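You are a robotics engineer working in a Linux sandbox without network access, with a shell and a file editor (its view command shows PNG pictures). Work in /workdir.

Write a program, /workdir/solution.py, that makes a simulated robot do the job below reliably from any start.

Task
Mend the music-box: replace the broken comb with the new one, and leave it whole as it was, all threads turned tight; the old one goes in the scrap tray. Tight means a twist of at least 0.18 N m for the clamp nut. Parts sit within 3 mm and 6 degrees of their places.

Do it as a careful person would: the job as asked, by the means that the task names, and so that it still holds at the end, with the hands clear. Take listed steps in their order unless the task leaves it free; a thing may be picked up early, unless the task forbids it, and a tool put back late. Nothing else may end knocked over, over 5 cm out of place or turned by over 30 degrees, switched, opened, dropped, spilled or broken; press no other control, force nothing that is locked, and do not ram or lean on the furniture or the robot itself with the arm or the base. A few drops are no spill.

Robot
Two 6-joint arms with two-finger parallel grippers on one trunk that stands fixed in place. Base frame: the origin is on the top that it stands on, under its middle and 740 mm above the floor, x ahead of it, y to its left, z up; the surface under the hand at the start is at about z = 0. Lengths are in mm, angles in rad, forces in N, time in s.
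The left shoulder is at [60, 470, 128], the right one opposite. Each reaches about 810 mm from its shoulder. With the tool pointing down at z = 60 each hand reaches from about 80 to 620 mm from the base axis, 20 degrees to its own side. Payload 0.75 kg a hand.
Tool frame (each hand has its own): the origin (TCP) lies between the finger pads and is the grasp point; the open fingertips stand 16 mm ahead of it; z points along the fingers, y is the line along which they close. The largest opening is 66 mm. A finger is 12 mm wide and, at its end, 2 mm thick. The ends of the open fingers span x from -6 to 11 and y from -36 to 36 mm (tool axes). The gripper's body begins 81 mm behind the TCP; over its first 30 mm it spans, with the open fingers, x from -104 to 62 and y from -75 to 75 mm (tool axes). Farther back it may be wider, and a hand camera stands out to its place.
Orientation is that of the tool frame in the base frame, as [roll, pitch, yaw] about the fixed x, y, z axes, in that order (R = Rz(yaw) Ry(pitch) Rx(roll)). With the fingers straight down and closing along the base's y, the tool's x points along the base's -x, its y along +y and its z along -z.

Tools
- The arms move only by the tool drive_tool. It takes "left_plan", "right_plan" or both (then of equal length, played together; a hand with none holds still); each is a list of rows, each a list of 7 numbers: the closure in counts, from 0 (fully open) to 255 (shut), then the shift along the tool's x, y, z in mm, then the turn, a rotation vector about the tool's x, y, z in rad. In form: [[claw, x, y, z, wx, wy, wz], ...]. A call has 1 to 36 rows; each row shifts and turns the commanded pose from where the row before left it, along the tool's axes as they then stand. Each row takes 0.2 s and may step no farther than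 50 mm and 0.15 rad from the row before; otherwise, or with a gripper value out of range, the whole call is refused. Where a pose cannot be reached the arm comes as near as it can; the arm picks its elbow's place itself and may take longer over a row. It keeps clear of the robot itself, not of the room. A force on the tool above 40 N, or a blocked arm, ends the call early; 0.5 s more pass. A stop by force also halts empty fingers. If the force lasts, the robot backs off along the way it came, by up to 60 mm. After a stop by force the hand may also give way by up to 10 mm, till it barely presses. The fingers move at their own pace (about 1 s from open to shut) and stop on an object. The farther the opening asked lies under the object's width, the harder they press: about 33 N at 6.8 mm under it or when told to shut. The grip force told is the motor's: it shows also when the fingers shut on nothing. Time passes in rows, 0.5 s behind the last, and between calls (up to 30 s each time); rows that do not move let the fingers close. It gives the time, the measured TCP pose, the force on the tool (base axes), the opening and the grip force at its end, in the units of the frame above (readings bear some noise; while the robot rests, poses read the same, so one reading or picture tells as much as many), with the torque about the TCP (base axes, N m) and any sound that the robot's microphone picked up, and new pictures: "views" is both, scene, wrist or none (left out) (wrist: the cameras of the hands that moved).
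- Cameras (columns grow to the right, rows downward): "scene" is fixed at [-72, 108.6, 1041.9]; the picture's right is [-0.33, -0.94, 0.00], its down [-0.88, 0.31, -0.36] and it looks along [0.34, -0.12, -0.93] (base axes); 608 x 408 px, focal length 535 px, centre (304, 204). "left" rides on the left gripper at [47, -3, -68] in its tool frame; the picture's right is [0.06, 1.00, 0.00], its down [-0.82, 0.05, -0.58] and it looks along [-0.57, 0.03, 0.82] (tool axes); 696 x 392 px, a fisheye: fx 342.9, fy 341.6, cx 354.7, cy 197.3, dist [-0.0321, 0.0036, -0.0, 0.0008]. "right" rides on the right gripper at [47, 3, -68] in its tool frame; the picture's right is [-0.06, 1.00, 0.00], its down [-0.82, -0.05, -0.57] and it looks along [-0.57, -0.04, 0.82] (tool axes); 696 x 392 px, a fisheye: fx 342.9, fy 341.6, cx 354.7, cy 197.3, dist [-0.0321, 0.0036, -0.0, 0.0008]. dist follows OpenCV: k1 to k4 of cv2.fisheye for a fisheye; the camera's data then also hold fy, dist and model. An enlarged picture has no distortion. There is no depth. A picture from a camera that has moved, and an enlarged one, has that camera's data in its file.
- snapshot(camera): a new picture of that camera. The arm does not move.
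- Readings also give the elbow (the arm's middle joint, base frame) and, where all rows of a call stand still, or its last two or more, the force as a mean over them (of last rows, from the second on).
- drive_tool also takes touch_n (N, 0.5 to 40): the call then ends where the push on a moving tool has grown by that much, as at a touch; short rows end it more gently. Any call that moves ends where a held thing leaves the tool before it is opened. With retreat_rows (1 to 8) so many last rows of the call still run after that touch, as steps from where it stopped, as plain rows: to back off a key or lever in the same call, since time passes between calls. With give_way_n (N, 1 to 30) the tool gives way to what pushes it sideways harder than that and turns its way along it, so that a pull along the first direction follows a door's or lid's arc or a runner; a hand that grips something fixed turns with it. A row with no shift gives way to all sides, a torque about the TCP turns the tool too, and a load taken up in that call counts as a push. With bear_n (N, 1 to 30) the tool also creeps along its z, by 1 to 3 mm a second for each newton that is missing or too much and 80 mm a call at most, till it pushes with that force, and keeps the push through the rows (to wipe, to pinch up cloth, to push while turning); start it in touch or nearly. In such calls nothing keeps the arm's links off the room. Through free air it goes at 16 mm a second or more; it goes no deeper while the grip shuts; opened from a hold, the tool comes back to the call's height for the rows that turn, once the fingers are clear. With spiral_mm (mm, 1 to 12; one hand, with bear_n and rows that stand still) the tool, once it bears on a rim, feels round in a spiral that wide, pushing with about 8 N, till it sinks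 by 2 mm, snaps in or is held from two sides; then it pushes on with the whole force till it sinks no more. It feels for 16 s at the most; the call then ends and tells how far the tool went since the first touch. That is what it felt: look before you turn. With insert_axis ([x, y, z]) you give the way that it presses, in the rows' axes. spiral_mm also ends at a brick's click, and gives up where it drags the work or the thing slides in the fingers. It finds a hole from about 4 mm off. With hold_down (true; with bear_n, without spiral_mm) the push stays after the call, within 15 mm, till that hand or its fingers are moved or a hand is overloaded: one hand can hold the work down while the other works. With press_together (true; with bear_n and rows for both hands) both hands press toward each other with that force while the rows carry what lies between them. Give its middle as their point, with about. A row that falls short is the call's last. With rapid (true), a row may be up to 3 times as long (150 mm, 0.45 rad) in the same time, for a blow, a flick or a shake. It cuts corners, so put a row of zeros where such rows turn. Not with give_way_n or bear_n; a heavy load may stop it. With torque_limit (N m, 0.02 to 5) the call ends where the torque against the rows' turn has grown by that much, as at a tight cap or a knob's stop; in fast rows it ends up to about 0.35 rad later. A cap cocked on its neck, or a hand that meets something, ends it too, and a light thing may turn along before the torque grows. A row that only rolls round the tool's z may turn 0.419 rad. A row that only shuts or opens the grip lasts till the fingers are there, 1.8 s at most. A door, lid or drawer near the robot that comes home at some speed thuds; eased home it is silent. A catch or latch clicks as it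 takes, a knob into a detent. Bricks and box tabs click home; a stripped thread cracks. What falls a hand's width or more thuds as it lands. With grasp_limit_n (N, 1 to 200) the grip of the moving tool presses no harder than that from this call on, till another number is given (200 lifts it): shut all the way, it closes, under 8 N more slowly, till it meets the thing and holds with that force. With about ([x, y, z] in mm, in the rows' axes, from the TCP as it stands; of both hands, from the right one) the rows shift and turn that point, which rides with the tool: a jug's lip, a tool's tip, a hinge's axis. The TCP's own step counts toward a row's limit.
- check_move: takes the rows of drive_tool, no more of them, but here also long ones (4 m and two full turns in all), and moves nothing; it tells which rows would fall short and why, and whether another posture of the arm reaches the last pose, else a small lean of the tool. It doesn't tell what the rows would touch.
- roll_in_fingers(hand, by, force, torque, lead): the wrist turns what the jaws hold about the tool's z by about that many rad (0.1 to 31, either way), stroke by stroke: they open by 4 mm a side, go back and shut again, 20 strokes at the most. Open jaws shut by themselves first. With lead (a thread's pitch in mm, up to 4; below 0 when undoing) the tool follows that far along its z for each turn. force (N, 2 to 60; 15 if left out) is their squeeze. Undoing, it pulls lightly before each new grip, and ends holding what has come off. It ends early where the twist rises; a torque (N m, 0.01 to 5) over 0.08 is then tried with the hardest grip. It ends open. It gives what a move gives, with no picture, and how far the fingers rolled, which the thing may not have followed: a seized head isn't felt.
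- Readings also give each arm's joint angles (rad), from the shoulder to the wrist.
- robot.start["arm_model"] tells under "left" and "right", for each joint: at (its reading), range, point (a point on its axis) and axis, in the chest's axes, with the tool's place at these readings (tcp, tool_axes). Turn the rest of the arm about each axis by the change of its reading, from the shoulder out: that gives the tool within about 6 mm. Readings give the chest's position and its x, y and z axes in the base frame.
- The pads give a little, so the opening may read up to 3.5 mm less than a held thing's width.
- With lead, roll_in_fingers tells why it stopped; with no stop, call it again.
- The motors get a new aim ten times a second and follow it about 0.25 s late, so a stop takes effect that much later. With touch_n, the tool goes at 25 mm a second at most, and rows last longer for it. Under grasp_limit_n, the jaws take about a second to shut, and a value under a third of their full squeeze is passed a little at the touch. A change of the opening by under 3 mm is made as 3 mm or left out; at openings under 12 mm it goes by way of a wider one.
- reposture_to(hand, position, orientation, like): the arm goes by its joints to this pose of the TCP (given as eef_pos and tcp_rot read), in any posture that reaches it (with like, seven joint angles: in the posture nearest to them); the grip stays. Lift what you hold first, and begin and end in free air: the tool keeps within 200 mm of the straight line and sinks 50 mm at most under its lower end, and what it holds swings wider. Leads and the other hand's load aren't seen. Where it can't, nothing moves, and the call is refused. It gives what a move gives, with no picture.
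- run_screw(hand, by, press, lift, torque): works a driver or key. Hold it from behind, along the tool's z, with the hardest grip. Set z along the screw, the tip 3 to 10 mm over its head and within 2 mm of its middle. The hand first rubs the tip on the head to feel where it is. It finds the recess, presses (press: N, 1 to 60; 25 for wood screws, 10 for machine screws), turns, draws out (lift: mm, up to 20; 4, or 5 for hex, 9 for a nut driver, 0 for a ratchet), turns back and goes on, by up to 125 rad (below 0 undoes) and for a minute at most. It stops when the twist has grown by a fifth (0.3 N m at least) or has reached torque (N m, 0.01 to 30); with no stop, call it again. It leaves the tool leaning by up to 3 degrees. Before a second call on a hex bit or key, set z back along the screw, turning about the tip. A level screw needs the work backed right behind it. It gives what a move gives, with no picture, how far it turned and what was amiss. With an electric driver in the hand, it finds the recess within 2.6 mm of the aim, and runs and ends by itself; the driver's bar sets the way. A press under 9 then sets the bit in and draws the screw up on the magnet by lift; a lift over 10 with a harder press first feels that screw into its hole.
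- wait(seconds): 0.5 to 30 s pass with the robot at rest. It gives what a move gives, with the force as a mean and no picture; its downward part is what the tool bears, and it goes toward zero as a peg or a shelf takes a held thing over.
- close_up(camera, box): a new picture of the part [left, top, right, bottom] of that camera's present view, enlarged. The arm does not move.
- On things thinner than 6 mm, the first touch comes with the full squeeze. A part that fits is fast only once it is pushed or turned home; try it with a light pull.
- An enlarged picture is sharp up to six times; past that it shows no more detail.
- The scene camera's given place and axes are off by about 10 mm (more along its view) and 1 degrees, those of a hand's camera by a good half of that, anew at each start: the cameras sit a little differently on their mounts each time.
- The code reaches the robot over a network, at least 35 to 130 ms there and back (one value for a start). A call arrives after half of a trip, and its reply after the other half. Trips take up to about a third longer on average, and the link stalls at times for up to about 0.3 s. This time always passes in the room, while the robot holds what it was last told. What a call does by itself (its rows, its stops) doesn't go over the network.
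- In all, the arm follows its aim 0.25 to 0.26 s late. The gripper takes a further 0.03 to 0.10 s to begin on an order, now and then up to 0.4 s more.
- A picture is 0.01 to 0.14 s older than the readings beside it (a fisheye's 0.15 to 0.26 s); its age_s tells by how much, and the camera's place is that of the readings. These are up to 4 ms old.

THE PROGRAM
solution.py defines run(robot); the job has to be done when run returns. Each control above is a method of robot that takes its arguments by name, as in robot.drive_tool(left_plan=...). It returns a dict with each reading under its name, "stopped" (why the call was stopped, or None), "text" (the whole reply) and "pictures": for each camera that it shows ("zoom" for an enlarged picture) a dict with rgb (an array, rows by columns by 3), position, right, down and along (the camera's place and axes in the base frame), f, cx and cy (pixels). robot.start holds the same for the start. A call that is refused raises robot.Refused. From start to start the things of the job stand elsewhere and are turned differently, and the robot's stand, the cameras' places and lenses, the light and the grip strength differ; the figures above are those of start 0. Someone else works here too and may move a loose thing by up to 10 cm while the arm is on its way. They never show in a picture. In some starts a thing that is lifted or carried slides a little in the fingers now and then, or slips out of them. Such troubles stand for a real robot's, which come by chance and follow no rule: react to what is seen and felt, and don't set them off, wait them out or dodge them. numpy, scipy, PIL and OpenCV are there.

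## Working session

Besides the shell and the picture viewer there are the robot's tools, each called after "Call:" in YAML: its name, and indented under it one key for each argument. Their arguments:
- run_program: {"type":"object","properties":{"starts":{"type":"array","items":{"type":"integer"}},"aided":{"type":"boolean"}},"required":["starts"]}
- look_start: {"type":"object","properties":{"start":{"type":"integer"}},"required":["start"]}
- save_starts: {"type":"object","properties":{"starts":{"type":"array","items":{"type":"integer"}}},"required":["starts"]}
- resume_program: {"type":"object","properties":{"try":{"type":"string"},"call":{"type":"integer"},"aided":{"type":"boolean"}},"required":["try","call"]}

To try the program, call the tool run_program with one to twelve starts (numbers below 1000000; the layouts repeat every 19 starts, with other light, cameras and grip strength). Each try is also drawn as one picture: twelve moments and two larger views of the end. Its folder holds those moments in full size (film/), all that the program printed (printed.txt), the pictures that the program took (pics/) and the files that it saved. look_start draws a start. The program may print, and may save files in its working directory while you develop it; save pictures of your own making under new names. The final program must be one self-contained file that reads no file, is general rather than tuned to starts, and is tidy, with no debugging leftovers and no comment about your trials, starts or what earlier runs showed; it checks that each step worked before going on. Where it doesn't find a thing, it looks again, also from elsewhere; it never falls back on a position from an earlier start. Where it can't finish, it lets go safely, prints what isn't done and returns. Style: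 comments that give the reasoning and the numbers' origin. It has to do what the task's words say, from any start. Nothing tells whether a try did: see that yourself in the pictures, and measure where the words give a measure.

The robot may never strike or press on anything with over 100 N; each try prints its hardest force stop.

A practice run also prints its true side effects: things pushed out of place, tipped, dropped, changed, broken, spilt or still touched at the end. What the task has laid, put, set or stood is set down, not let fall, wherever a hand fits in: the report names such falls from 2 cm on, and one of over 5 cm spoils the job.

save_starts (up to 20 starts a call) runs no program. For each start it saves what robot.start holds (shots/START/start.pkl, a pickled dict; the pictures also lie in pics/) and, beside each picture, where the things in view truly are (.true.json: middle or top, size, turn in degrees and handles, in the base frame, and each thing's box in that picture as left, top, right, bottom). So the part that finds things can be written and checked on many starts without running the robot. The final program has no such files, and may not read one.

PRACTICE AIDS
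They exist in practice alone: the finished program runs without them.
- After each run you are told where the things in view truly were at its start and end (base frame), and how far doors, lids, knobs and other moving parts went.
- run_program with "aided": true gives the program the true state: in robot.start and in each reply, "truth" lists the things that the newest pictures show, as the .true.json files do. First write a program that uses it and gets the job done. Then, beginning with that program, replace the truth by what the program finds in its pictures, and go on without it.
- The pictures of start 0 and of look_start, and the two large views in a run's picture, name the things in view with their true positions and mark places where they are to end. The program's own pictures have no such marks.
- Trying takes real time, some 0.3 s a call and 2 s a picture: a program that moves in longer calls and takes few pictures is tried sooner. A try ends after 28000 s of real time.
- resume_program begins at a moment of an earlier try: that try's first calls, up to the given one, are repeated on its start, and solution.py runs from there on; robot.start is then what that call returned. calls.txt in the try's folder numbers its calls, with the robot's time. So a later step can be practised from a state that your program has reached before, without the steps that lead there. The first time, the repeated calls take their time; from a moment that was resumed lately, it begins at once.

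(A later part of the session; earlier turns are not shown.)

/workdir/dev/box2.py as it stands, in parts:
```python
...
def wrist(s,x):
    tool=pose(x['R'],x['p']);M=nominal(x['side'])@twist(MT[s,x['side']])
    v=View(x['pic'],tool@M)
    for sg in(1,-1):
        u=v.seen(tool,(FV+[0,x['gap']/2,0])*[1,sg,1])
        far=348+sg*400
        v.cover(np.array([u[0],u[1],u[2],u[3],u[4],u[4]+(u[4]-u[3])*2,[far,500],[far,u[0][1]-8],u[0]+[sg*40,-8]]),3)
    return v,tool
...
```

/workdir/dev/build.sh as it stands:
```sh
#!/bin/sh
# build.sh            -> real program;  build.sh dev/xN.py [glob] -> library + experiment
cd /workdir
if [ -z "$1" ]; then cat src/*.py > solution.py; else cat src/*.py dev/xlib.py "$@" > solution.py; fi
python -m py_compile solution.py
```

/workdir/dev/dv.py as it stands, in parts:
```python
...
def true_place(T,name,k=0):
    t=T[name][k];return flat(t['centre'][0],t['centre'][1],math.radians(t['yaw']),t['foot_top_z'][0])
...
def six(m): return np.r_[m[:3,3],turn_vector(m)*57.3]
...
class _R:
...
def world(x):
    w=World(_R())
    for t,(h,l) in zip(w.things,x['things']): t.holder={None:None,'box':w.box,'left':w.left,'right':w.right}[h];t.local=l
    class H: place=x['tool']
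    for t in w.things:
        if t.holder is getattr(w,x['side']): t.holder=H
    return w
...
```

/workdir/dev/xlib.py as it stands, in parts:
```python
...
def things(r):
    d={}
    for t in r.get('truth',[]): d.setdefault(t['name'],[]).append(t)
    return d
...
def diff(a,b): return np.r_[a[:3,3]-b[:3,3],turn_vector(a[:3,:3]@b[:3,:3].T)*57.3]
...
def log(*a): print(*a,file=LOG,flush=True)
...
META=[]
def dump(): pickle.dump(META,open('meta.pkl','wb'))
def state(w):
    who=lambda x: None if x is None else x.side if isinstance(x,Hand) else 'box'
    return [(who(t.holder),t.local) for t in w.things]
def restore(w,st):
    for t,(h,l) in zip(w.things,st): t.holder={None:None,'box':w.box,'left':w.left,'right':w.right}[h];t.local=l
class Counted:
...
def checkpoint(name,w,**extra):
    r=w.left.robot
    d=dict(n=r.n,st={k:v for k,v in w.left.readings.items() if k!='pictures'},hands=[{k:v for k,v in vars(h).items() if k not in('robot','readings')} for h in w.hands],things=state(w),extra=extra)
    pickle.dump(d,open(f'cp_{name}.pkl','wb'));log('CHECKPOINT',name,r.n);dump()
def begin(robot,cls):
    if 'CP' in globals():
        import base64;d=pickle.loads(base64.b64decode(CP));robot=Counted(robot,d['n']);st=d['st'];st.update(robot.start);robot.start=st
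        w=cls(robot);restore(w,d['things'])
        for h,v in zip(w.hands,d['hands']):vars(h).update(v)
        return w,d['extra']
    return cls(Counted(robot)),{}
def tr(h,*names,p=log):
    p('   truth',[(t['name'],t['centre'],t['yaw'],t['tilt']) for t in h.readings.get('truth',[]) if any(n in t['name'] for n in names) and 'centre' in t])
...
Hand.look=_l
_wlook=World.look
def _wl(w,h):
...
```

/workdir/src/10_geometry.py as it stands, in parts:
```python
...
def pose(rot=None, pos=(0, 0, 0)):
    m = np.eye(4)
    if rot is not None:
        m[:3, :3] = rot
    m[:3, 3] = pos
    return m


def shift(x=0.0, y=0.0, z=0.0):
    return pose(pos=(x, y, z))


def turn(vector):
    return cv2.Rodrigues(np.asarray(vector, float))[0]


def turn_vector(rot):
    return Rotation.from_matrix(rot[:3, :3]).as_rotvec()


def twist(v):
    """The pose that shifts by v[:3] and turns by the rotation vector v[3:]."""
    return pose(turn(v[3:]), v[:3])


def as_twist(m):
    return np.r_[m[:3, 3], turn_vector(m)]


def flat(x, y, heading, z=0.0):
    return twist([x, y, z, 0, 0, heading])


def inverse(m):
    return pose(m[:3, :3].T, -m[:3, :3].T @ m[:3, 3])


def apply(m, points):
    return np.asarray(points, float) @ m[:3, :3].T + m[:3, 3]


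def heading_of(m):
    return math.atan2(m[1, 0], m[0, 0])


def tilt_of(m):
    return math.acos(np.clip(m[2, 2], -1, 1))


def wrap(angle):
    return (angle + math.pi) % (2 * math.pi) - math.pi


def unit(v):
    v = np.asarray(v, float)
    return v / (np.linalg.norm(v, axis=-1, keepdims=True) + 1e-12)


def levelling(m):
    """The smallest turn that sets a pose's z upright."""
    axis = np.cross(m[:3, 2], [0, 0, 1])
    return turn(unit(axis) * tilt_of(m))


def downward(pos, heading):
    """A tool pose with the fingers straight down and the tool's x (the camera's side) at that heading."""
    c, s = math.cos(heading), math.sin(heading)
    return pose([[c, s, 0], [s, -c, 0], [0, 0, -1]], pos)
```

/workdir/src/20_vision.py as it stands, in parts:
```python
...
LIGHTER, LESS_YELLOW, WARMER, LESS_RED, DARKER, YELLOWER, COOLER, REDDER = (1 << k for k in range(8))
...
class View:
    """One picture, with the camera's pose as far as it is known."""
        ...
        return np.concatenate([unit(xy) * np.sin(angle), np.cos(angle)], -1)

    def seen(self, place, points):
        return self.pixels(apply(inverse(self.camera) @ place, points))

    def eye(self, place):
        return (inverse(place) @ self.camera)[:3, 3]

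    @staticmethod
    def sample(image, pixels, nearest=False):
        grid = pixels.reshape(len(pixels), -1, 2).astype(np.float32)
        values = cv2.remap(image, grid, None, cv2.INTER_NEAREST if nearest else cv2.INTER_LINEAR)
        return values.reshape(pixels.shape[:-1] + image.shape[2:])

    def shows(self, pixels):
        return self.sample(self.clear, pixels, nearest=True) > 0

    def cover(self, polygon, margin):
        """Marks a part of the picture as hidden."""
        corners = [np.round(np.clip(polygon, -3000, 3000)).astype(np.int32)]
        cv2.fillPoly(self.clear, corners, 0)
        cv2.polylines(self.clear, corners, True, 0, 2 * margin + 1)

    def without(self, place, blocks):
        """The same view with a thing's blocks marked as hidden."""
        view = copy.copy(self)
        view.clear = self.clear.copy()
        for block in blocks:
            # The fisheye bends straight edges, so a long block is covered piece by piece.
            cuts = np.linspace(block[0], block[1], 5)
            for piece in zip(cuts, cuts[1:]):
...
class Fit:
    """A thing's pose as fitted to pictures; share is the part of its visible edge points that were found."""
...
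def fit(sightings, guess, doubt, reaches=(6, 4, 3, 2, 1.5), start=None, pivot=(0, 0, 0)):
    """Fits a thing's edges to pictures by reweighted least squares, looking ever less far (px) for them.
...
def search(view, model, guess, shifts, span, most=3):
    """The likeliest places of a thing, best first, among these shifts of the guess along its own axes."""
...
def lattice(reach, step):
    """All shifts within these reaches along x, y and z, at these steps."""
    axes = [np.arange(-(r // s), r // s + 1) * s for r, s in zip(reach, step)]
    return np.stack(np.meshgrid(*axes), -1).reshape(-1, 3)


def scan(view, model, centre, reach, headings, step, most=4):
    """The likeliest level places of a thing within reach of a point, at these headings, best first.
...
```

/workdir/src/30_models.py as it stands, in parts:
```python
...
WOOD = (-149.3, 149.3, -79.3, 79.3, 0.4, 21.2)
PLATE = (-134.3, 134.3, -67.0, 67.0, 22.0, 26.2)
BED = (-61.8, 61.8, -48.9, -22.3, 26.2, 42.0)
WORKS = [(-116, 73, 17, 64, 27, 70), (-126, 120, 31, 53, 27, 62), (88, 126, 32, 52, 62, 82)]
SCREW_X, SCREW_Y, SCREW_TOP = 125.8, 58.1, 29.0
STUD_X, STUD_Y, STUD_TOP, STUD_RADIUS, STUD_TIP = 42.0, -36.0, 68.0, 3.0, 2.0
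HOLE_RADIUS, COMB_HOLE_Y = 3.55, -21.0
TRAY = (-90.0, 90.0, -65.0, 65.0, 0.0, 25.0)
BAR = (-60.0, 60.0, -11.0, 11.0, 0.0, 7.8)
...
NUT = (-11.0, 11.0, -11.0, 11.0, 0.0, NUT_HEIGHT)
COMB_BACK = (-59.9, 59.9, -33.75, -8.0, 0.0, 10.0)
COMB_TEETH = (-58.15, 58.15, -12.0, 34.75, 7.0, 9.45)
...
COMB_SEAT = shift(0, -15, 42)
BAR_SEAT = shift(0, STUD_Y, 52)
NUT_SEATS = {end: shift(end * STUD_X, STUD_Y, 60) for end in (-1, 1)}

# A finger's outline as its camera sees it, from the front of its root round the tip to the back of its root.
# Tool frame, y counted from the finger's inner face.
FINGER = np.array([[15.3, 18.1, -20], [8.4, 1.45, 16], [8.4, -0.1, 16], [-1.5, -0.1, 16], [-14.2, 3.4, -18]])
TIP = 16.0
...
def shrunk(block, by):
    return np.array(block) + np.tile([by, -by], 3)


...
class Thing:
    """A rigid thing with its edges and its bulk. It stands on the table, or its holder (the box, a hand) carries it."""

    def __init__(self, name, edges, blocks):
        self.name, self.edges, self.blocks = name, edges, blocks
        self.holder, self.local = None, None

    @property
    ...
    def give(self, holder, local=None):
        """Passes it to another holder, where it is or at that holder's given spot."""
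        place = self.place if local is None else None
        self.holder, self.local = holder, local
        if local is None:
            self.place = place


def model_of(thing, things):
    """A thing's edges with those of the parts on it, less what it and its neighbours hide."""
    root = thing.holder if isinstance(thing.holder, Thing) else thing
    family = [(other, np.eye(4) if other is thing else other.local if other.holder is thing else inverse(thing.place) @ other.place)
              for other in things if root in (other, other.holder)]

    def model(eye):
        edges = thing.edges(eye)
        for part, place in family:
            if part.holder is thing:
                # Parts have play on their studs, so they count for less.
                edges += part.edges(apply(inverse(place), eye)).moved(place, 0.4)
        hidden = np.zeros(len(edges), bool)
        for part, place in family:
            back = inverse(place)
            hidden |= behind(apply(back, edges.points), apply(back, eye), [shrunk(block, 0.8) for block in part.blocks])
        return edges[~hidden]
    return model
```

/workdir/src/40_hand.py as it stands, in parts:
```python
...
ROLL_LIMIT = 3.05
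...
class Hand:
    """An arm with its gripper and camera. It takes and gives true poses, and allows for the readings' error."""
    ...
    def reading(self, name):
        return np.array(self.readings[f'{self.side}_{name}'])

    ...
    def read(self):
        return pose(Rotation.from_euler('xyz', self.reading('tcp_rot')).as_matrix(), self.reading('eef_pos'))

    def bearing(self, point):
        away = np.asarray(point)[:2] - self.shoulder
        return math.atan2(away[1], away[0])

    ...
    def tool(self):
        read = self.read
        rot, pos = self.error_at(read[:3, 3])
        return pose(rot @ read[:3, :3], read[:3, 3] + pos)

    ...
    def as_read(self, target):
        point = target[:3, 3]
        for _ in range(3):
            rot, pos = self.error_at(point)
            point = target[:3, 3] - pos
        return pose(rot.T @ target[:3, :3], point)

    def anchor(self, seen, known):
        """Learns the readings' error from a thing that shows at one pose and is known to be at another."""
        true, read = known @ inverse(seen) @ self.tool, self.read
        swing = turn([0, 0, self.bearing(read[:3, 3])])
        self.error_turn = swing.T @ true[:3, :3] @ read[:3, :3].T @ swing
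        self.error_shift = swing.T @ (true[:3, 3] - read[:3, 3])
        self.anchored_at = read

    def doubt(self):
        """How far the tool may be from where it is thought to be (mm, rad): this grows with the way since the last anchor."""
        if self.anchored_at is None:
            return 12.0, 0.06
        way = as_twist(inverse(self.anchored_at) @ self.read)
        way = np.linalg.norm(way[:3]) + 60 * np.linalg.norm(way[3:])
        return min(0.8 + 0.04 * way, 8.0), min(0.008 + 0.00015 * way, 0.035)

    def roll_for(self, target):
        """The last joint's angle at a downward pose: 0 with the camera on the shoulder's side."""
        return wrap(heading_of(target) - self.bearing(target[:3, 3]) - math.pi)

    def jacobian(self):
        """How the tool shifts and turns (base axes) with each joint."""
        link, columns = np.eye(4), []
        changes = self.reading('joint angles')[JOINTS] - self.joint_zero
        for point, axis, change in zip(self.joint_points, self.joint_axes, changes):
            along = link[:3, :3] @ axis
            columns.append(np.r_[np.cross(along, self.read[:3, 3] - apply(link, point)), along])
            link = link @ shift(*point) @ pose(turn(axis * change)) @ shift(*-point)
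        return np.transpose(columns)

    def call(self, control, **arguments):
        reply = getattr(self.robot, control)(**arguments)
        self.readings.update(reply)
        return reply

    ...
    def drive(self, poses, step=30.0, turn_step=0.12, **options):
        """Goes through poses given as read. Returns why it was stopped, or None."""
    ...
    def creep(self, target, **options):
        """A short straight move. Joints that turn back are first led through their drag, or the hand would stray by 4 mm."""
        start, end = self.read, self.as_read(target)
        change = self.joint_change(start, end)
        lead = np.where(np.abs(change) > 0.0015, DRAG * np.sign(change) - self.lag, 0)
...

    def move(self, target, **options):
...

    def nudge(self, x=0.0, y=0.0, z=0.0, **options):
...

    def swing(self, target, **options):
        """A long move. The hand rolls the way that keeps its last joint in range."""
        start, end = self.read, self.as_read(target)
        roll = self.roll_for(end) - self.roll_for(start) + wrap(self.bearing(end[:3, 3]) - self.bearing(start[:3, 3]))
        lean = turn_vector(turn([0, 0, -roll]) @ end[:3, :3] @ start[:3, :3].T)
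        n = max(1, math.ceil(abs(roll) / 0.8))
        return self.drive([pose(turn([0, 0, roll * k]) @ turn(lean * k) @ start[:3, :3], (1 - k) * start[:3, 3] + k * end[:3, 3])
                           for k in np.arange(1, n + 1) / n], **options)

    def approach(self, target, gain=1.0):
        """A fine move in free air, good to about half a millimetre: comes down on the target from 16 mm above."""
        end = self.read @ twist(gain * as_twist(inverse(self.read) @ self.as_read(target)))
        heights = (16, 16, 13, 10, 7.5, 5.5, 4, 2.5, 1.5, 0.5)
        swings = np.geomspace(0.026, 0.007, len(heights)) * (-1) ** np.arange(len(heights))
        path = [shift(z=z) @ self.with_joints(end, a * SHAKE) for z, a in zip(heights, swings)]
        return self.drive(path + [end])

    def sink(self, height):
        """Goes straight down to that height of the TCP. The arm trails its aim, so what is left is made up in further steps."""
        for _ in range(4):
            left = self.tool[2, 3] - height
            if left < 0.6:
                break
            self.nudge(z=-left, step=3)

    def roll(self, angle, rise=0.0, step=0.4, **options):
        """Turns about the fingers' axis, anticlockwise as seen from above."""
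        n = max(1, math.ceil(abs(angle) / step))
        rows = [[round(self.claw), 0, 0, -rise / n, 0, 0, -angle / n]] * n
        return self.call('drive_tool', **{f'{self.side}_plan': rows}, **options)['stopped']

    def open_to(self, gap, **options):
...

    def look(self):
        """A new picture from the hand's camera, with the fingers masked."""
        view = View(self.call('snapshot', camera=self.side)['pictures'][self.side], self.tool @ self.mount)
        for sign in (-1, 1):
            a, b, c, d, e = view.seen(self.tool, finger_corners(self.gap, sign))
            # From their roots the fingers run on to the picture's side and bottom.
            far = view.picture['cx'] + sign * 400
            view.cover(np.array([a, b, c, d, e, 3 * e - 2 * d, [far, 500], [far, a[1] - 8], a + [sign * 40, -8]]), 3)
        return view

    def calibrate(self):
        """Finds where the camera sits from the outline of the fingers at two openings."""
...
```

```bash
cd /workdir && python - <<'E'
s=open('src/30_models.py').read()
s=s.replace('''SCREW_X, SCREW_Y, SCREW_TOP = 125.8''','''STUDS = (-45.0, 45.0, -39.0, -33.0, 42.0, 68.0)
SCREW_X, SCREW_Y, SCREW_TOP = 125.8''')
s=s.replace('''NUT_SEATS = {end: shift(end * STUD_X, STUD_Y, 60) for end in (-1, 1)}
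''','''NUT_SEATS = {end: shift(end * STUD_X, STUD_Y, 60) for end in (-1, 1)}
# The nuts wait on the bare plate beside the bed, out of the fingers' way.
NUT_RESTS = {end: shift(end * 96, STUD_Y, PLATE[5]) for end in (-1, 1)}
''')
s=s.replace('''    def __init__(self, name, edges, blocks):
        self.name, self.edges, self.blocks = name, edges, blocks
        self.holder, self.local = None, None
''','''    def __init__(self, name, edges, blocks, more=()):
        """Its blocks hide edges behind them; with the further ones they make up what a hand has to keep clear of."""
        self.name, self.edges, self.blocks, self.bulk = name, edges, blocks, [*blocks, *more]
        self.holder, self.local, self.seen_by = None, None, None
''')
s=s.replace('''def model_of(thing, things):''','''class Part(Thing):
    """A thing that gets picked up.

    grips are poses of the TCP in its frame, width is what the jaws read on it, and play is how far it may settle in
    them: along and about its own axes, at the fingertips.
    """

    def __init__(self, name, edges, blocks, seat, grips, width, play):
        super().__init__(name, edges, blocks)
        self.seat, self.grips, self.width, self.play = seat, grips, width, np.array(play)
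        self.as_gripped = None


def end_grip(end, x, y, z, lean=0.0):
    """The fingers across a long part near one end, with the camera outward, so that it looks along the part."""
    return downward([end * x, y, z], 0 if end > 0 else math.pi) @ twist([0, 0, 0, 0, lean, 0])


class Comb(Part):
    """At 68 mm a comb is too wide for the jaws. But its back stands out 2 mm beyond the teeth at each end, and there it
    can be pinched, with one finger's slanting flank right up against the teeth's plate."""

    def __init__(self, name, kind):
        grips = [end_grip(end, 62.7, COMB_HOLE_Y, TIP + 1.0, 0.04) for end in (-1, 1)]
        super().__init__(name, functools.partial(comb_edges, kind), [COMB_BACK, COMB_TEETH], COMB_SEAT, grips, 24.5,
                         [1.5, 1.5, 0.7, 0.06, 0.06, 0.05])


class Bar(Part):
    def __init__(self):
        grips = [end_grip(end, 26, 0, TIP + 1.8) for end in (-1, 1)]
        super().__init__('clamp bar', bar_edges, [BAR], BAR_SEAT, grips, 21.4, [1.0, 1.5, 0.7, 0.04, 0.02, 0.03])


class Nut(Part):
    """It is taken with the camera behind the box, from where the box shows best."""

    def __init__(self, end):
        grips = [downward([0, 0, TIP + 4.5], -math.pi / 2)]
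        super().__init__('clamp nut', nut_edges, [NUT], NUT_SEATS[end], grips, 23.6, [1.5, 1.5, 0.5, 0.015, 0.015, 0.01])
        self.rest = NUT_RESTS[end]


def model_of(thing, things):''')
open('src/30_models.py','w').write(s)

s=open('src/40_hand.py').read()
a=s.index("    def swing(");b=s.index("    def approach(")
s=s[:a]+'''    def way_to(self, target):
        """Poses along a long straight move. The hand rolls the way that keeps its last joint in range."""
        start = self.tool
        roll = self.roll_for(target) - self.roll_for(start) + wrap(self.bearing(target[:3, 3]) - self.bearing(start[:3, 3]))
        lean = turn_vector(turn([0, 0, -roll]) @ target[:3, :3] @ start[:3, :3].T)
        n = max(1, math.ceil(max(abs(roll) / 0.11, np.linalg.norm(target[:2, 3] - start[:2, 3]) / 20)))
        return [pose(turn([0, 0, roll * k]) @ turn(lean * k) @ start[:3, :3], (1 - k) * start[:3, 3] + k * target[:3, 3])
                for k in np.arange(n + 1) / n]

'''+s[b:]
s=s.replace('''    def jacobian(self):''','''    @staticmethod
    def reach(height):
        """How far from its shoulder the arm can hold the fingers down: its joints' model, less 10 mm for sag and error."""
        return math.sqrt(595 ** 2 - (height + 72) ** 2)

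    def within_reach(self, target):
        away = target[:2, 3] - self.shoulder
        return shift(*unit(away) * min(0, self.reach(target[2, 3]) - np.linalg.norm(away))) @ target

    def strain(self, target):
        """Under 1 if the arm can work at a downward pose and 40 mm over it; the less, the easier."""
        distance = self.distance(target[:3, 3])
        return max(distance / self.reach(target[2, 3] + 40), 150 / distance, abs(self.roll_for(target)) / (ROLL_LIMIT - 0.25))

    def jacobian(self):''')
s=s.replace('''        """A new picture from the hand's camera, with the fingers masked."""
''','''        """A new picture from the hand's camera, with the fingers masked. Pictures come 0.2 s late, so the arm settles first."""
        self.call('wait', seconds=0.5)
''')
a=s.index("    def sink(");b=s.index("    def roll(")
s=s[:a]+s[b:]
open('src/40_hand.py','w').write(s)
E
cat > src/50_sight.py <<'E'


# ---------------------------------------------------------------- keeping track of the things

class Trouble(Exception):
    """A step did not work out."""


class Lost(Trouble):
    """A thing is not where it was."""


# The part of the table that the arms serve, as its middle and its reach along x and y.
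TABLE_MIDDLE, TABLE_REACH = np.array([300.0, 0.0, 0.0]), (220, 520)
# Right fits find 60 to 95 % of a thing's edges, wrong ones under half.
SURE = 0.55
WIDE = (8, 6, 4, 3, 2, 1.5)


def best_of(fits):
    return max(fits, key=lambda f: f.score)


class World:
    """What is known of the things, and the ways to look at them."""

    def __init__(self, robot):
        readings = dict(robot.start)
        self.left, self.right = self.hands = [Hand(robot, side, readings) for side in ('left', 'right')]
        self.box = Thing('music-box', box_edges, [BED, *WORKS], [(*WOOD[:5], SCREW_TOP), STUDS])
        self.tray = Thing('scrap tray', tray_edges, [TRAY])
        self.old, self.new = Comb('broken comb', LESS_RED | DARKER), Comb('new comb', WARMER | DARKER)
        self.bar, self.nuts = Bar(), [Nut(-1), Nut(1)]
        self.things = [self.box, self.tray, self.old, self.new, self.bar, *self.nuts]
        for part in (self.old, self.bar, *self.nuts):
            part.give(self.box, part.seat)

    def model(self, thing):
        return model_of(thing, self.things)

    def load(self, hand):
        return next((thing for thing in self.things if thing.holder is hand), None)

    def sweep(self, view, thing, centre, reach, headings, step, doubt):
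        """Fits of a thing at the likeliest places in a wide area, best first."""
        sightings = [(view, self.model(thing))]
        starts = scan(*sightings[0], centre, reach, headings, step, most=6)
        return sorted((fit(sightings, start, doubt, WIDE) for _, start in starts), key=lambda f: -f.score)

    def scene(self):
        return View(self.left.call('snapshot', camera='scene')['pictures']['scene'])

    def hints(self, view, thing):
        """Where on the table the scene camera may be showing a thing, best first. These places are some 20 mm off."""
        fits = self.sweep(view, thing, TABLE_MIDDLE, TABLE_REACH, np.radians(range(0, 360, 6)), 3.0, [20, 20, 8, 0.015, 0.015, 0.1])
        return [flat(*f.place[:2, 3], heading_of(f.place)) for f in fits if f.score > SURE]

    def fit_around(self, view, thing, guess, doubt, reach, pivot=(0, 0, 0)):
        """The best fit from the guess, or from the likeliest places within reach of the last known one."""
        sightings = [(view, self.model(thing))]
        step = max(1.0, max(reach) / 6)
        starts = [start for _, start in search(*sightings[0], thing.place, lattice(reach, [step] * 3), span=2.5, most=2)]
        return best_of(fit(sightings, guess, doubt, WIDE, start, pivot) for start in [thing.place, *starts])

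    def look(self, hand):
        """A picture from a hand's camera. Measures what the hand holds, and masks it."""
        view = hand.look()
        part = self.load(hand)
        if part is None:
            return view
        if hand.gap < part.width - 6:
            part.give(None)
            raise Lost(f'the {part.name} has slipped out of the {hand.side} hand')
        guess, pivot = hand.tool @ part.as_gripped, apply(inverse(part.local), [0, 0, TIP - 5])
        best = self.fit_around(view, part, guess, part.play, (0, 0, 0), pivot)
        if best.score < SURE + 0.1:
            slid = self.fit_around(view, part, part.place, part.play + [3, 3, 3, 0.05, 0.1, 0.05], (6, 6, 6), pivot)
            if slid.score > max(best.score + 0.1, 0.4):
                best, part.as_gripped = slid, inverse(hand.tool) @ slid.place
        self.note(hand, 'held', part, best)
        if best.score > 0.4:
            part.place = best.place
        return view.without(part.place, [shrunk(block, -1.5) for block in part.blocks])

    def note(self, *a):
        pass

    def see(self, hand, thing):
        """Measures where a thing is in a new picture from that hand. Tells whether it was found."""
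        view = self.look(hand)
        if thing.holder is not self.box:
            return self.see_standing(hand, thing, view)
        if not self.see_standing(hand, self.box, view):
            return False
        on_studs = np.linalg.norm((thing.local - thing.seat)[:2, 3]) < 3
        if on_studs:
            # The studs leave it half a millimetre of play, but it may be stuck anywhere up their length.
            guess = self.box.place @ shift(z=thing.local[2, 3] - thing.seat[2, 3]) @ thing.seat
            tilt = 0.002 if isinstance(thing, Nut) else 0.03
            best = self.fit_around(view, thing, guess, [0.3, 0.3, 4, tilt, tilt, 0.007], (0, 0, 12))
        else:
            best = self.fit_around(view, thing, thing.place, [3, 3, 0.1, 0.002, 0.002, 0.02], (12, 12, 0))
        self.note(hand, 'part', thing, best)
        if best.score > SURE - 0.15:
            thing.place = best.place
        return best.score > SURE - 0.15

    def see_standing(self, hand, thing, view):
        """Fits a thing on the table, first where it is expected and then all round there.

        It stands level and at a known height, which tells the readings' error in tilt and height.
        """
        guess = thing.place
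        far, askew = hand.doubt()
        best = Fit(guess)
        if hand.anchored_at is not None:
            pivot = apply(inverse(guess), hand.tool[:3, 3])
            best = self.fit_around(view, thing, guess, [far] * 3 + [askew, askew, askew + 0.01], [2 * far, 2 * far, far], pivot)
        if best.score < SURE + 0.1 or thing.seen_by is not hand:
            headings = heading_of(guess) + np.radians(range(0, 360, 5))
            wide = self.sweep(view, thing, guess[:3, 3], 130, headings, 3.0, [20, 20, 12, askew, askew, 0.1])[0]
            if wide.score > best.score + 0.03:
                best = wide
        self.note(hand, 'see', thing, best)
        if best.score < SURE or tilt_of(best.place) > 0.2:
            return False
        turned = wrap(heading_of(guess) - heading_of(best.place))
        if thing is self.bar and abs(turned) > math.pi / 2:
            # Its two ends look alike; it goes back the way round that it was.
            best.place = best.place @ flat(0, 0, math.pi)
        rot = levelling(best.place)
        if hand.anchored_at is None and abs(turned) < 0.15:
            # The scene camera's headings are good to a degree or two, better than those of a wrist.
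            rot = turn([0, 0, turned]) @ rot
        tcp = hand.tool[:3, 3]
        known = shift(*tcp) @ pose(rot) @ shift(*-tcp) @ best.place
        known[2, 3] = guess[2, 3]
        hand.anchor(best.place, known)
        view.camera = hand.tool @ hand.mount
        thing.place, thing.seen_by = known, hand
        return True
E
cat > src/60_handling.py <<'E'


# ---------------------------------------------------------------- getting about, taking and putting

# From this height of the TCP a hand's camera takes in most of the box.
OVERVIEW = 200.0
# The corners of the fingertips when they are open for a part.
TIP_SPOTS = np.array([[x, y, TIP] for x in (-8, 12) for y in (-24, 0, 24)], float)


def underside(part):
    """Points on a part's lower faces, 20 mm apart at the most."""
    return np.array([[x, y, block[4]] for block in part.blocks for x in np.linspace(*block[:2], 7) for y in np.linspace(*block[2:4], 3)])


class Handling(World):
    """The moves that every step is made of."""

    def floor_under(self, points, but=None, margin=30.0):
        """The height of what stands under or near each point. The margin covers the readings' error."""
        floor = np.zeros(len(points))
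        for thing in self.things:
            if thing is but or thing.local is None or thing.holder is self.box and self.box.local is None:
                continue
            x, y, _ = apply(inverse(thing.place), points).T
            for x0, x1, y0, y1, _, top in thing.bulk:
                near = np.hypot(x - x.clip(x0, x1), y - y.clip(y0, y1)) < margin
                floor = np.maximum(floor, near * (thing.place[2, 3] + top))
        return floor

    def travel(self, hand, target):
        """Goes to a pose over whatever lies between. A load is carried slowly and no higher than it must be."""
        for other in self.hands:
            if other is not hand:
                self.rest(other)
        self.go(hand, target)

    def go(self, hand, target):
        part = self.load(hand)
        spots = TIP_SPOTS if part is None else np.r_[TIP_SPOTS, apply(part.local, underside(part))]
        way = hand.way_to(target)
        ends = way[0][2, 3], target[2, 3]
        heights = []
        for place in way:
            points = apply(place, spots)
            # 18 mm allow for the arm's sag and for a comb that droops.
            needed = place[2, 3] + (self.floor_under(points, part) + 18 - points[:, 2]).max()
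            heights.append(max(needed, max(ends) if part is None else min(ends)))
        heights = [max(heights[max(k - 1, 0):k + 2]) for k in range(len(way))]
        way = [shift(z=z - place[2, 3]) @ place for z, place in zip(heights, way)] + [target]
        way = [hand.as_read(hand.within_reach(place)) for place in (way if part else way[:-2:2] + way[-2:])]
        stopped = hand.drive(way, *((21.0, 0.115) if part else (45.0, 0.14)))
        self.check_hold(hand)
        if stopped:
            raise Trouble(f'the {hand.side} arm was stopped on its way')

    def check_hold(self, hand):
        part = self.load(hand)
        if part and hand.gap < part.width - 6:
            part.give(None)
            raise Lost(f'the {part.name} has slipped out of the {hand.side} hand')

    def rest(self, hand):
        """Takes a hand out to its own side, clear of the other arm and of the scene camera's view."""
        target = downward([360, hand.shoulder[1], 250], math.pi)
        if np.linalg.norm(hand.read[:3, 3] - target[:3, 3]) > 40:
            self.go(hand, target)

    def overview(self, hand, thing, heading, aside=(0, 0)):
        """Looks at a thing from high up. The fingers leave the view clear from under the camera to 80 mm behind the TCP."""
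        self.travel(hand, shift(*aside) @ downward([*thing.place[:2, 3], OVERVIEW], heading) @ shift(25))
        return self.see(hand, thing)

    def find(self, hand, thing):
        """Sees a thing from where the hand is, or else from above and from round about."""
        if self.see(hand, thing):
            return
        heading = heading_of(hand.tool)
        for aside in ((0, 0), (0, 70), (0, -70), (-70, 0)):
            if self.overview(hand, thing, heading, aside):
                return
        raise Lost(f'the {thing.name} is not to be seen')

    def line_up(self, hand, thing, aim, miss, rounds=6):
        """Brings the hand to the pose aim(), looking at the thing after each move, till miss() is under 1 or the rounds are up."""
        for _ in range(12):
            self.find(hand, thing)
            target = aim()
            off = as_twist(inverse(target) @ hand.tool)
            if np.linalg.norm(off[:2]) > 20 or abs(off[2]) > 50 or abs(off[5]) > 0.2:
                self.travel(hand, shift(z=30) @ target)
                continue
            rounds -= 1
            # The demands ease as the rounds go by.
            if miss(off) < 1 + 0.1 * (5 - rounds) or rounds < 0:
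                return
            # Each approach scatters anew, so a small error is only made up in part.
            hand.approach(target, 1.0 if np.linalg.norm(off[:3]) > 3 else 0.7)
        raise Trouble(f'the {hand.side} hand does not get to the {thing.name}')

    def reach_for(self, hand, part, grip):
        """Puts the open fingers round a part."""
        hand.open_to(part.width + 10)
        first_look = part.place @ grip
        if part.holder is self.box and not isinstance(part, Nut):
            # Seen along its length the box only tells where it is by its end, so the first look is from out there.
            first_look = first_look @ shift(120 - abs(grip[0, 3]))
        if hand.distance(hand.tool[:3, 3]) and np.linalg.norm((first_look - hand.tool)[:2, 3]) > 40 or part.holder is None:
            self.travel(hand, shift(z=(OVERVIEW if part.holder else 150) - first_look[2, 3]) @ first_look)
        # A comb's ledge is come at from outside.
        stand_off = shift(6 if isinstance(part, Comb) else 0, 0, -15)
        self.line_up(hand, part, lambda: part.place @ grip @ stand_off,
                     lambda off: np.abs(off / [1.5, 1.0, 4, 0.02, 0.02, 0.3 if isinstance(part, Nut) else 0.015]).max())
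        if isinstance(part, Comb):
            self.nestle(hand, part, grip)
        else:
            for _ in range(3):
                high = (hand.tool - part.place @ grip)[2, 3]
                if high > 0.8:
                    hand.nudge(z=-high, step=3)

    def nestle(self, hand, comb, grip):
        """Slides a finger's flank up to the teeth's plate. The tips stay off the table: touching, they would jam."""
        hand.creep(comb.place @ grip @ shift(5, 0, -2.5), step=3)
        for attempt in range(4):
            if not self.see(hand, comb):
                raise Lost(f'the {comb.name} is not to be seen')
            off = as_twist(inverse(comb.place @ grip) @ hand.tool)
            self.note(hand, 'nestle', comb, off)
            if attempt and off[0] < 0.7 and abs(off[1]) < 1.8 and -1.3 < off[2] < 0.9:
                return
            hand.creep(comb.place @ grip @ shift(-1.8), step=2)

    def shut_on(self, hand, part):
        """Grips a part, and measures how it sits in the fingers."""
        hand.open_to(0)
        if abs(hand.gap - part.width) > (0.75 if isinstance(part, Comb) else 3):
            gap = hand.gap
            self.let_go(hand, part)
            raise Trouble(f'the jaws shut to {gap:.1f} mm on the {part.name}')
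        part.give(hand)
        if isinstance(part, Nut):
            part.local = inverse(part.grips[0] @ shift(z=part.local[2, 3] - inverse(part.grips[0])[2, 3]) ) if 0 else pose(inverse(part.grips[0])[:3, :3], [0, 0, part.local[2, 3]])
        part.as_gripped = part.local
        self.look(hand)

    def lift(self, hand, height):
        hand.creep(shift(z=min(height, 6)) @ hand.tool, step=2)
        hand.nudge(z=max(height - 6, 0), step=3)
        self.check_hold(hand)

    def let_go(self, hand, part):
        """Opens the jaws and takes them up and away."""
        hand.open_to(part.width + 12)
        hand.creep(hand.tool @ shift(3 if isinstance(part, Comb) else 0, 0, -6), step=3)
        hand.nudge(z=26, step=9)

    def lower(self, hand, height, touch=6.0):
        """Goes down till the load's middle is at that height, or meets something. Tells whether it did."""
        part = self.load(hand)
        for _ in range(3):
            way = part.place[2, 3] - height
            if way < 0.6:
                break
            stopped = hand.nudge(z=-way, step=1.0, touch_n=touch)
            self.check_hold(hand)
            if stopped:
                return True
        return False

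    def set_down(self, hand, place, holder=None):
        """Lowers the load from just above onto its place, and lets go."""
        part = self.load(hand)
        for _ in range(3):
            # The joints' friction can pass for a touch; a real one comes at about the right height.
            if self.lower(hand, place[2, 3] - 15) and part.place[2, 3] < place[2, 3] + 5:
                break
        lies = flat(*part.place[:2, 3], heading_of(part.place), place[2, 3])
        part.give(holder)
        part.place, part.seen_by = lies, hand
        self.let_go(hand, part)

    def easiest(self, part, places, hands=None):
        """The hand and grip that serve a part best at all these places, or None if there is none."""
        strain, hand, grip = min(((max(hand.strain(place @ grip) for place in places), hand, grip)
                                  for hand in hands or self.hands for grip in part.grips), key=lambda option: option[0])
        return (hand, grip) if strain < 1 else None

    def free_spot(self, part, hand, grip, onward):
        """The nearest place on the bare table to which that hand can take a part, and from which it can go onward."""
        now = part.place
        spots = [flat(x, y, heading_of(now) + turned) for x in range(110, 331, 20) for y in range(-400, 401, 20)
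                 for turned in np.radians(range(-180, 180, 20))]
        spots.sort(key=lambda spot: np.linalg.norm((spot - now)[:2, 3]) + 60 * abs(wrap(heading_of(spot) - heading_of(now))))
        outline = np.concatenate([underside(part), *(apply(g, TIP_SPOTS) for g in part.grips)])
        for spot in spots:
            if hand.strain(spot @ grip) > 0.92 or not onward(spot):
                continue
            points, tcps = apply(spot, outline), apply(spot, [g[:3, 3] for g in part.grips])
            # The gripper reaches 105 mm from the TCP, and must keep off the trunk and what stands farther back on the table.
            roomy = np.hypot(*tcps[:, :2].T).min() > 175 and tcps[:, 0].max() < 300 and points[:, 0].max() < 350
            if roomy and min(h.distance(p) for h in self.hands for p in tcps) > 200 and not self.floor_under(points, part, 40).any():
                return spot
        raise Trouble(f'there is no room to put the {part.name} down')
E
cat > src/70_job.py <<'E'


# ---------------------------------------------------------------- the job

PITCH = 1.0
# A stroke of the wrist runs from this roll to its opposite.
STROKE = 2.3
# Well over the 0.18 N m asked for, as the reckoned torque is rough.
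TIGHT = 0.3


class Job(Handling):

    def get_ready(self):
        for hand in self.hands:
            self.rest(hand)
        view = self.scene()
        for thing in (self.box, self.tray, self.new):
            hints = self.hints(view, thing)
            if not hints:
                raise Trouble(f'the {thing.name} is not to be seen')
            thing.place = hints[0]
        for hand in self.hands:
            hand.calibrate()

    def unscrew(self, nut):
        hand, grip = self.easiest(nut, [nut.place, self.box.place @ nut.rest])
        self.reach_for(hand, nut, grip)
        for stroke in range(14):
            hand.open_to(33)
            hand.roll(-STROKE - hand.roll_for(hand.read))
            hand.open_to(0)
            hand.roll(2 * STROKE, rise=PITCH * STROKE / math.pi)
            if stroke >= 8:
                break
        nut.local = shift(z=6) @ nut.seat
        self.shut_on(hand, nut)
        self.lift(hand, 18)
        self.travel(hand, shift(z=60) @ self.box.place @ nut.rest @ inverse(nut.local))
        self.line_up(hand, self.box, lambda: shift(z=14) @ self.box.place @ nut.rest @ inverse(nut.local),
                     lambda off: np.abs(off / [3, 3, 5, 0.03, 0.03, 0.3]).max())
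        self.set_down(hand, self.box.place @ nut.rest, self.box)
        self.find(hand, nut)

    def take(self, hand, part, grip):
        self.reach_for(hand, part, grip)
        height = STUD_TOP + 8 - part.local[2, 3] if part.holder is self.box else 16
        self.shut_on(hand, part)
        self.lift(hand, height)
        self.look(hand)

    def lay_aside(self, part, onward):
        hand, grip = self.easiest(part, [part.place])
        spot = self.free_spot(part, hand, grip, onward)
        self.take(hand, part, grip)
        self.travel(hand, shift(z=20) @ spot @ inverse(part.local))
        self.set_down(hand, spot)
        self.find(hand, part)

    def bring(self, part, places):
        """Takes a part and carries it to one of these places."""
        def options(start):
            return [(choice, place) for place in places() for choice in [self.easiest(part, [start, place])] if choice]
        if not options(part.place):
            self.lay_aside(part, options)
        (hand, grip), place = min(options(part.place), key=lambda o: o[0][0].strain(o[1] @ o[0][1]))
        self.take(hand, part, grip)
        return hand, grip, place

    def scrap(self, comb):
        spots = [flat(0, 0, turned, 4) @ shift(0, 5) for turned in (0, math.pi)]
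        hand, grip, place = self.bring(comb, lambda: [self.tray.place @ spot for spot in spots])
        spot = inverse(self.tray.place) @ place @ shift(-7 * np.sign(grip[0, 3]))
        self.travel(hand, shift(z=70) @ self.tray.place @ spot @ inverse(comb.local) @ shift(45))
        self.line_up(hand, self.tray, lambda: shift(z=35) @ self.tray.place @ spot @ inverse(comb.local),
                     lambda off: np.abs(off / [4, 4, 8, 0.04, 0.04, 0.05]).max())
        self.set_down(hand, self.tray.place @ spot)

    def hole_miss(self, part):
        """How far the worse of a held part's holes is from its stud."""
        holes = np.array([[end * STUD_X, STUD_Y, part.seat[2, 3]] for end in (-1, 1)])
        if isinstance(part, Nut):
            holes = part.seat[None, :3, 3]
        now = apply(inverse(self.box.place) @ part.place @ inverse(part.seat), holes)
        self.note(part.holder, 'holes', part, (now - holes).ravel())
        return np.linalg.norm((now - holes)[:, :2], axis=1).max()

    def thread_on(self, hand, part, depth):
        """Lowers the held part till the studs are that deep in its holes."""
        def hover():
            return self.box.place @ shift(z=STUD_TOP + 4 - part.seat[2, 3]) @ part.seat @ inverse(part.local)
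        for attempt in range(5):
            self.line_up(hand, self.box, hover, lambda off: max(self.hole_miss(part) / 0.6, abs(off[2]) / 2.5))
            touched = self.lower(hand, STUD_TOP - depth)
            self.see(hand, self.box)
            self.hole_miss(part)
            if part.place[2, 3] < STUD_TOP - 0.6 * depth:
                return
            self.lift(hand, 8)
        raise Trouble(f'the {part.name} does not go onto the studs')

    def mount(self, part):
        hand, grip, seat = self.bring(part, lambda: [self.box.place @ part.seat])
        self.travel(hand, shift(z=100 - seat[2, 3]) @ seat @ inverse(part.local) @ shift(120 - abs(grip[0, 3])))
        self.thread_on(hand, part, 6)
        self.lower(hand, part.seat[2, 3] - 3)
        part.give(self.box, part.seat)
        self.let_go(hand, part)
        self.find(hand, part)

    def screw_on(self, nut):
        hand, grip, seat = self.bring(nut, lambda: [self.box.place @ nut.seat])
        self.travel(hand, shift(z=30) @ seat @ inverse(nut.local))
        self.thread_on(hand, nut, 2.0)
        nut.give(self.box, shift(z=6) @ nut.seat)
        hand.roll(STROKE - hand.roll_for(hand.read))
        for stroke in range(12):
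            stopped = hand.roll(-2 * STROKE, rise=-PITCH * STROKE / math.pi, step=0.3, torque_limit=TIGHT)
            self.note(hand, 'stroke', nut, stroke)
            hand.open_to(33)
            if stopped:
                break
            hand.roll(STROKE - hand.roll_for(hand.read))
            hand.open_to(0)
        self.let_go(hand, nut)
        self.travel(hand, shift(z=35) @ nut.place @ grip)
        self.find(hand, nut)

    def steps(self):
        return [('find the things', self.get_ready),
                *[('undo a nut', functools.partial(self.unscrew, nut)) for nut in self.nuts],
                ('take off the bar', lambda: self.lay_aside(self.bar, lambda spot: self.easiest(self.bar, [spot, self.box.place @ BAR_SEAT]))),
                ('scrap the broken comb', lambda: self.scrap(self.old)),
                ('fit the new comb', lambda: self.mount(self.new)),
                ('put back the bar', lambda: self.mount(self.bar)),
                *[('tighten a nut', functools.partial(self.screw_on, nut)) for nut in self.nuts[::-1]]]
E
python - <<'E'
s=open('/workdir/src/60_handling.py').read()
s=s.replace("inverse(part.grips[0] @ shift(z=part.local[2, 3] - inverse(part.grips[0])[2, 3]) ) if 0 else ","").replace("hand.distance(hand.tool[:3, 3]) and ","")
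open('/workdir/src/60_handling.py','w').write(s)
s=open('/workdir/dev/xlib.py').read()
s=s[:s.index("_wlook=World.look")]+'''
def _note(w,h,tag,t,f):
    if not isinstance(f,Fit):
        log(f'  {tag} {t.name}',f,'F',h.reading('force'),'T',h.reading('wrist_torque'),'z',round(h.tool[2,3],1));return
    META[-1]['things']=state(w);META[-1]['fits'].append((w.things.index(t),f.place,f.score))
    head=f'  #{len(META)-1} t={h.readings["time"]:.0f} {tag} {h.side[0]} {t.name} {f.score:.2f} n={f.count}'
    if tag=='held':
        g=min(t.grips,key=lambda g:np.linalg.norm(six(g@t.local)))
        log(head,six(inverse(g)@inverse(f.place)@h.tool).round(1),'gap',h.gap)
    elif tag=='part': log(head,six(inverse(w.box.place@t.seat)@f.place).round(1))
    else: log(head,'d',diff(inverse(f.place)@h.tool,inverse(t.place)@h.tool).round(1),'tcp',(inverse(f.place)@h.tool)[:3,3].round(1),'sp',(f.spread[:3]).round(2))
World.note=_note
'''
s=s.replace("return [(who(t.holder),t.local) for t in w.things]","return [(who(t.holder),t.local,who(t.seen_by),getattr(t,'as_gripped',None)) for t in w.things]")
s=s.replace("for t,(h,l) in zip(w.things,st): t.holder={None:None,'box':w.box,'left':w.left,'right':w.right}[h];t.local=l","W={None:None,'box':w.box,'left':w.left,'right':w.right}\n    for t,(h,l,s,g) in zip(w.things,st): t.holder=W[h];t.local=l;t.seen_by=W[s];t.as_gripped=g")
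open('/workdir/dev/xlib.py','w').write(s)
s=open('/workdir/dev/dv.py').read()
s=s.replace("for t,(h,l) in zip","for t,(h,l,*_) in zip")
open('/workdir/dev/dv.py','w').write(s)
E
cat > dev/x9.py <<'E'
import traceback
def run(robot):
    w,X=begin(robot,Job);steps=w.steps();out=[]
    try:
        for k,(name,step) in enumerate(steps):
            if k<X.get('k',0): continue
            checkpoint(str(k),w,k=k);log('=====',k,name);step();tr(w.left,'comb','bar','nut','box')
            if k==0:
                T=things(w.left.readings)
                for t,n in ((w.box,'musical box'),(w.tray,'scrap tray'),(w.new,'new comb')):
                    if n in T:
                        d=diff(t.place,true_place(T,n));log(n,d)
                        if np.linalg.norm(d[:2])>50: print('BAD HINT',n);t.place=true_place(T,n)
    except Exception as e:
        print('FAILED step',k,name,repr(e));log(traceback.format_exc())
    finally: dump()
E
dev/build.sh dev/x9.py && python - <<'E'
exec(open('/workdir/dev/dv.py').read())
w=Job(_R());print(w.left.shoulder,w.right.shoulder)
E
```

```text
[ 59.71 470.12] [  60.09 -469.88]
```

Call:
run_program:
  starts: [8,13,5,0]
  aided: true

```text
start 8: the program ran to its end; ended at 549 s after 354 calls; force stops 0; side effects: mbox comb is still touched; picture: runs/019_start8/film.png
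truly, at the start (base frame, mm): musical box middle [263.0, -7.0, 40.0], turned -95.0 degrees; new comb middle [190.0, -283.0, 5.0], turned -45.0 degrees; clamp bar middle [227.0, -4.0, 56.0], turned -95.0 degrees; clamp nut middle [231.0, 38.0, 67.0], turned -95.0 degrees; clamp nut middle [224.0, -46.0, 67.0], turned -95.0 degrees; broken comb middle [249.0, -5.0, 47.0], turned -95.0 degrees; scrap tray inside top [319.0, 322.0, 4.0], turned -65.0 degrees; leaflet middle [547.0, -37.0, 133.0], turned -90.0 degrees; scrap tray middle [319.0, 322.0, 13.0], turned -65.0 degrees
truly, at the end (base frame, mm): musical box middle [262.0, -5.0, 40.0], turned -95.0 degrees; new comb middle [249.0, -2.0, 80.0], turned -95.0 degrees; clamp bar middle [290.0, -392.0, 4.0], turned -93.0 degrees; clamp nut middle [235.0, 97.0, 33.0], turned 40.0 degrees; clamp nut middle [218.0, -98.0, 33.0], turned -106.0 degrees; broken comb middle [334.0, 313.0, 9.0], turned -65.0 degrees; scrap tray inside top [319.0, 322.0, 4.0], turned -65.0 degrees; scrap tray middle [319.0, 322.0, 13.0], turned -65.0 degrees; leaflet middle [547.0, -37.0, 133.0], turned -90.0 degrees
BAD HINT new comb
FAILED step 5 fit the new comb Trouble('the new comb does not go onto the studs')

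start 13: the program ran to its end; ended at 226 s after 144 calls; force stops 0; side effects: mbox nut is still touched; picture: runs/019_start13/film.png
truly, at the start (base frame, mm): musical box middle [230.0, -31.0, 40.0], turned -130.0 degrees; new comb middle [440.0, -271.0, 5.0], turned -174.0 degrees; clamp bar middle [203.0, -8.0, 56.0], turned -130.0 degrees; clamp nut middle [230.0, 24.0, 67.0], turned -130.0 degrees; clamp nut middle [175.0, -40.0, 67.0], turned -130.0 degrees; broken comb middle [219.0, -22.0, 47.0], turned -130.0 degrees; scrap tray inside top [263.0, 297.0, 4.0], turned -121.0 degrees; scrap tray middle [263.0, 297.0, 13.0], turned -121.0 degrees; leaflet middle [618.0, 72.0, 133.0], turned -93.0 degrees
truly, at the end (base frame, mm): musical box middle [230.0, -31.0, 40.0], turned -130.0 degrees; new comb middle [440.0, -271.0, 5.0], turned -174.0 degrees; clamp bar middle [203.0, -8.0, 56.0], turned -130.0 degrees; clamp nut middle [269.0, 62.0, 73.0], turned -30.0 degrees; clamp nut middle [175.0, -40.0, 67.0], turned -130.0 degrees; broken comb middle [219.0, -22.0, 47.0], turned -130.0 degrees; scrap tray inside top [263.0, 297.0, 4.0], turned -121.0 degrees; scrap tray middle [263.0, 297.0, 13.0], turned -121.0 degrees; leaflet middle [618.0, 72.0, 133.0], turned -93.0 degrees
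FAILED step 1 undo a nut Trouble('the left hand does not get to the music-box')

start 5: the program ran to its end; ended at 336 s after 208 calls; force stops 0; side effects: none; picture: runs/019_start5/film.png
truly, at the start (base frame, mm): musical box middle [268.0, -22.0, 40.0], turned -75.0 degrees; new comb middle [413.0, -294.0, 5.0], turned -124.0 degrees; clamp bar middle [234.0, -31.0, 56.0], turned -75.0 degrees; clamp nut middle [223.0, 9.0, 67.0], turned -75.0 degrees; clamp nut middle [245.0, -72.0, 67.0], turned -75.0 degrees; broken comb middle [254.0, -25.0, 47.0], turned -75.0 degrees; scrap tray inside top [208.0, 303.0, 4.0], turned -80.0 degrees; leaflet middle [560.0, 23.0, 133.0], turned -100.0 degrees; scrap tray middle [208.0, 303.0, 13.0], turned -80.0 degrees
truly, at the end (base frame, mm): musical box middle [268.0, -22.0, 40.0], turned -75.0 degrees; new comb middle [413.0, -294.0, 5.0], turned -124.0 degrees; clamp bar middle [158.0, -159.0, 4.0], turned -74.0 degrees; clamp nut middle [209.0, 61.0, 33.0], turned 73.0 degrees; clamp nut middle [258.0, -126.0, 33.0], turned -70.0 degrees; broken comb middle [254.0, -27.0, 47.0], turned -76.0 degrees; scrap tray middle [208.0, 303.0, 13.0], turned -80.0 degrees; leaflet middle [560.0, 23.0, 133.0], turned -100.0 degrees
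FAILED step 4 scrap the broken comb Trouble('the jaws shut to 25.5 mm on the broken comb')

start 0: the program ran to its end; ended at 690 s after 428 calls; force stops 1, the hardest at 40 N; side effects: none; picture: runs/019_start0/film.png
truly, at the start (base frame, mm): musical box middle [203.0, -20.0, 40.0], turned -65.0 degrees; new comb middle [418.0, -257.0, 5.0], turned -79.0 degrees; clamp bar middle [170.0, -35.0, 56.0], turned -65.0 degrees; clamp nut middle [153.0, 3.0, 67.0], turned -65.0 degrees; clamp nut middle [188.0, -73.0, 67.0], turned -65.0 degrees; broken comb middle [190.0, -26.0, 47.0], turned -65.0 degrees; scrap tray inside top [280.0, 303.0, 4.0], turned -104.0 degrees; scrap tray middle [280.0, 303.0, 13.0], turned -104.0 degrees; leaflet middle [610.0, 67.0, 133.0], turned -81.0 degrees
truly, at the end (base frame, mm): musical box middle [203.0, -19.0, 40.0], turned -65.0 degrees; new comb middle [190.0, -24.0, 47.0], turned -65.0 degrees; clamp bar middle [170.0, -33.0, 56.0], turned -65.0 degrees; clamp nut middle [153.0, 5.0, 67.0], turned 78.0 degrees; clamp nut middle [188.0, -72.0, 73.0], turned -140.0 degrees; broken comb middle [289.0, 292.0, 9.0], turned -104.0 degrees; scrap tray inside top [280.0, 303.0, 4.0], turned -104.0 degrees; scrap tray middle [280.0, 303.0, 13.0], turned -104.0 degrees
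```

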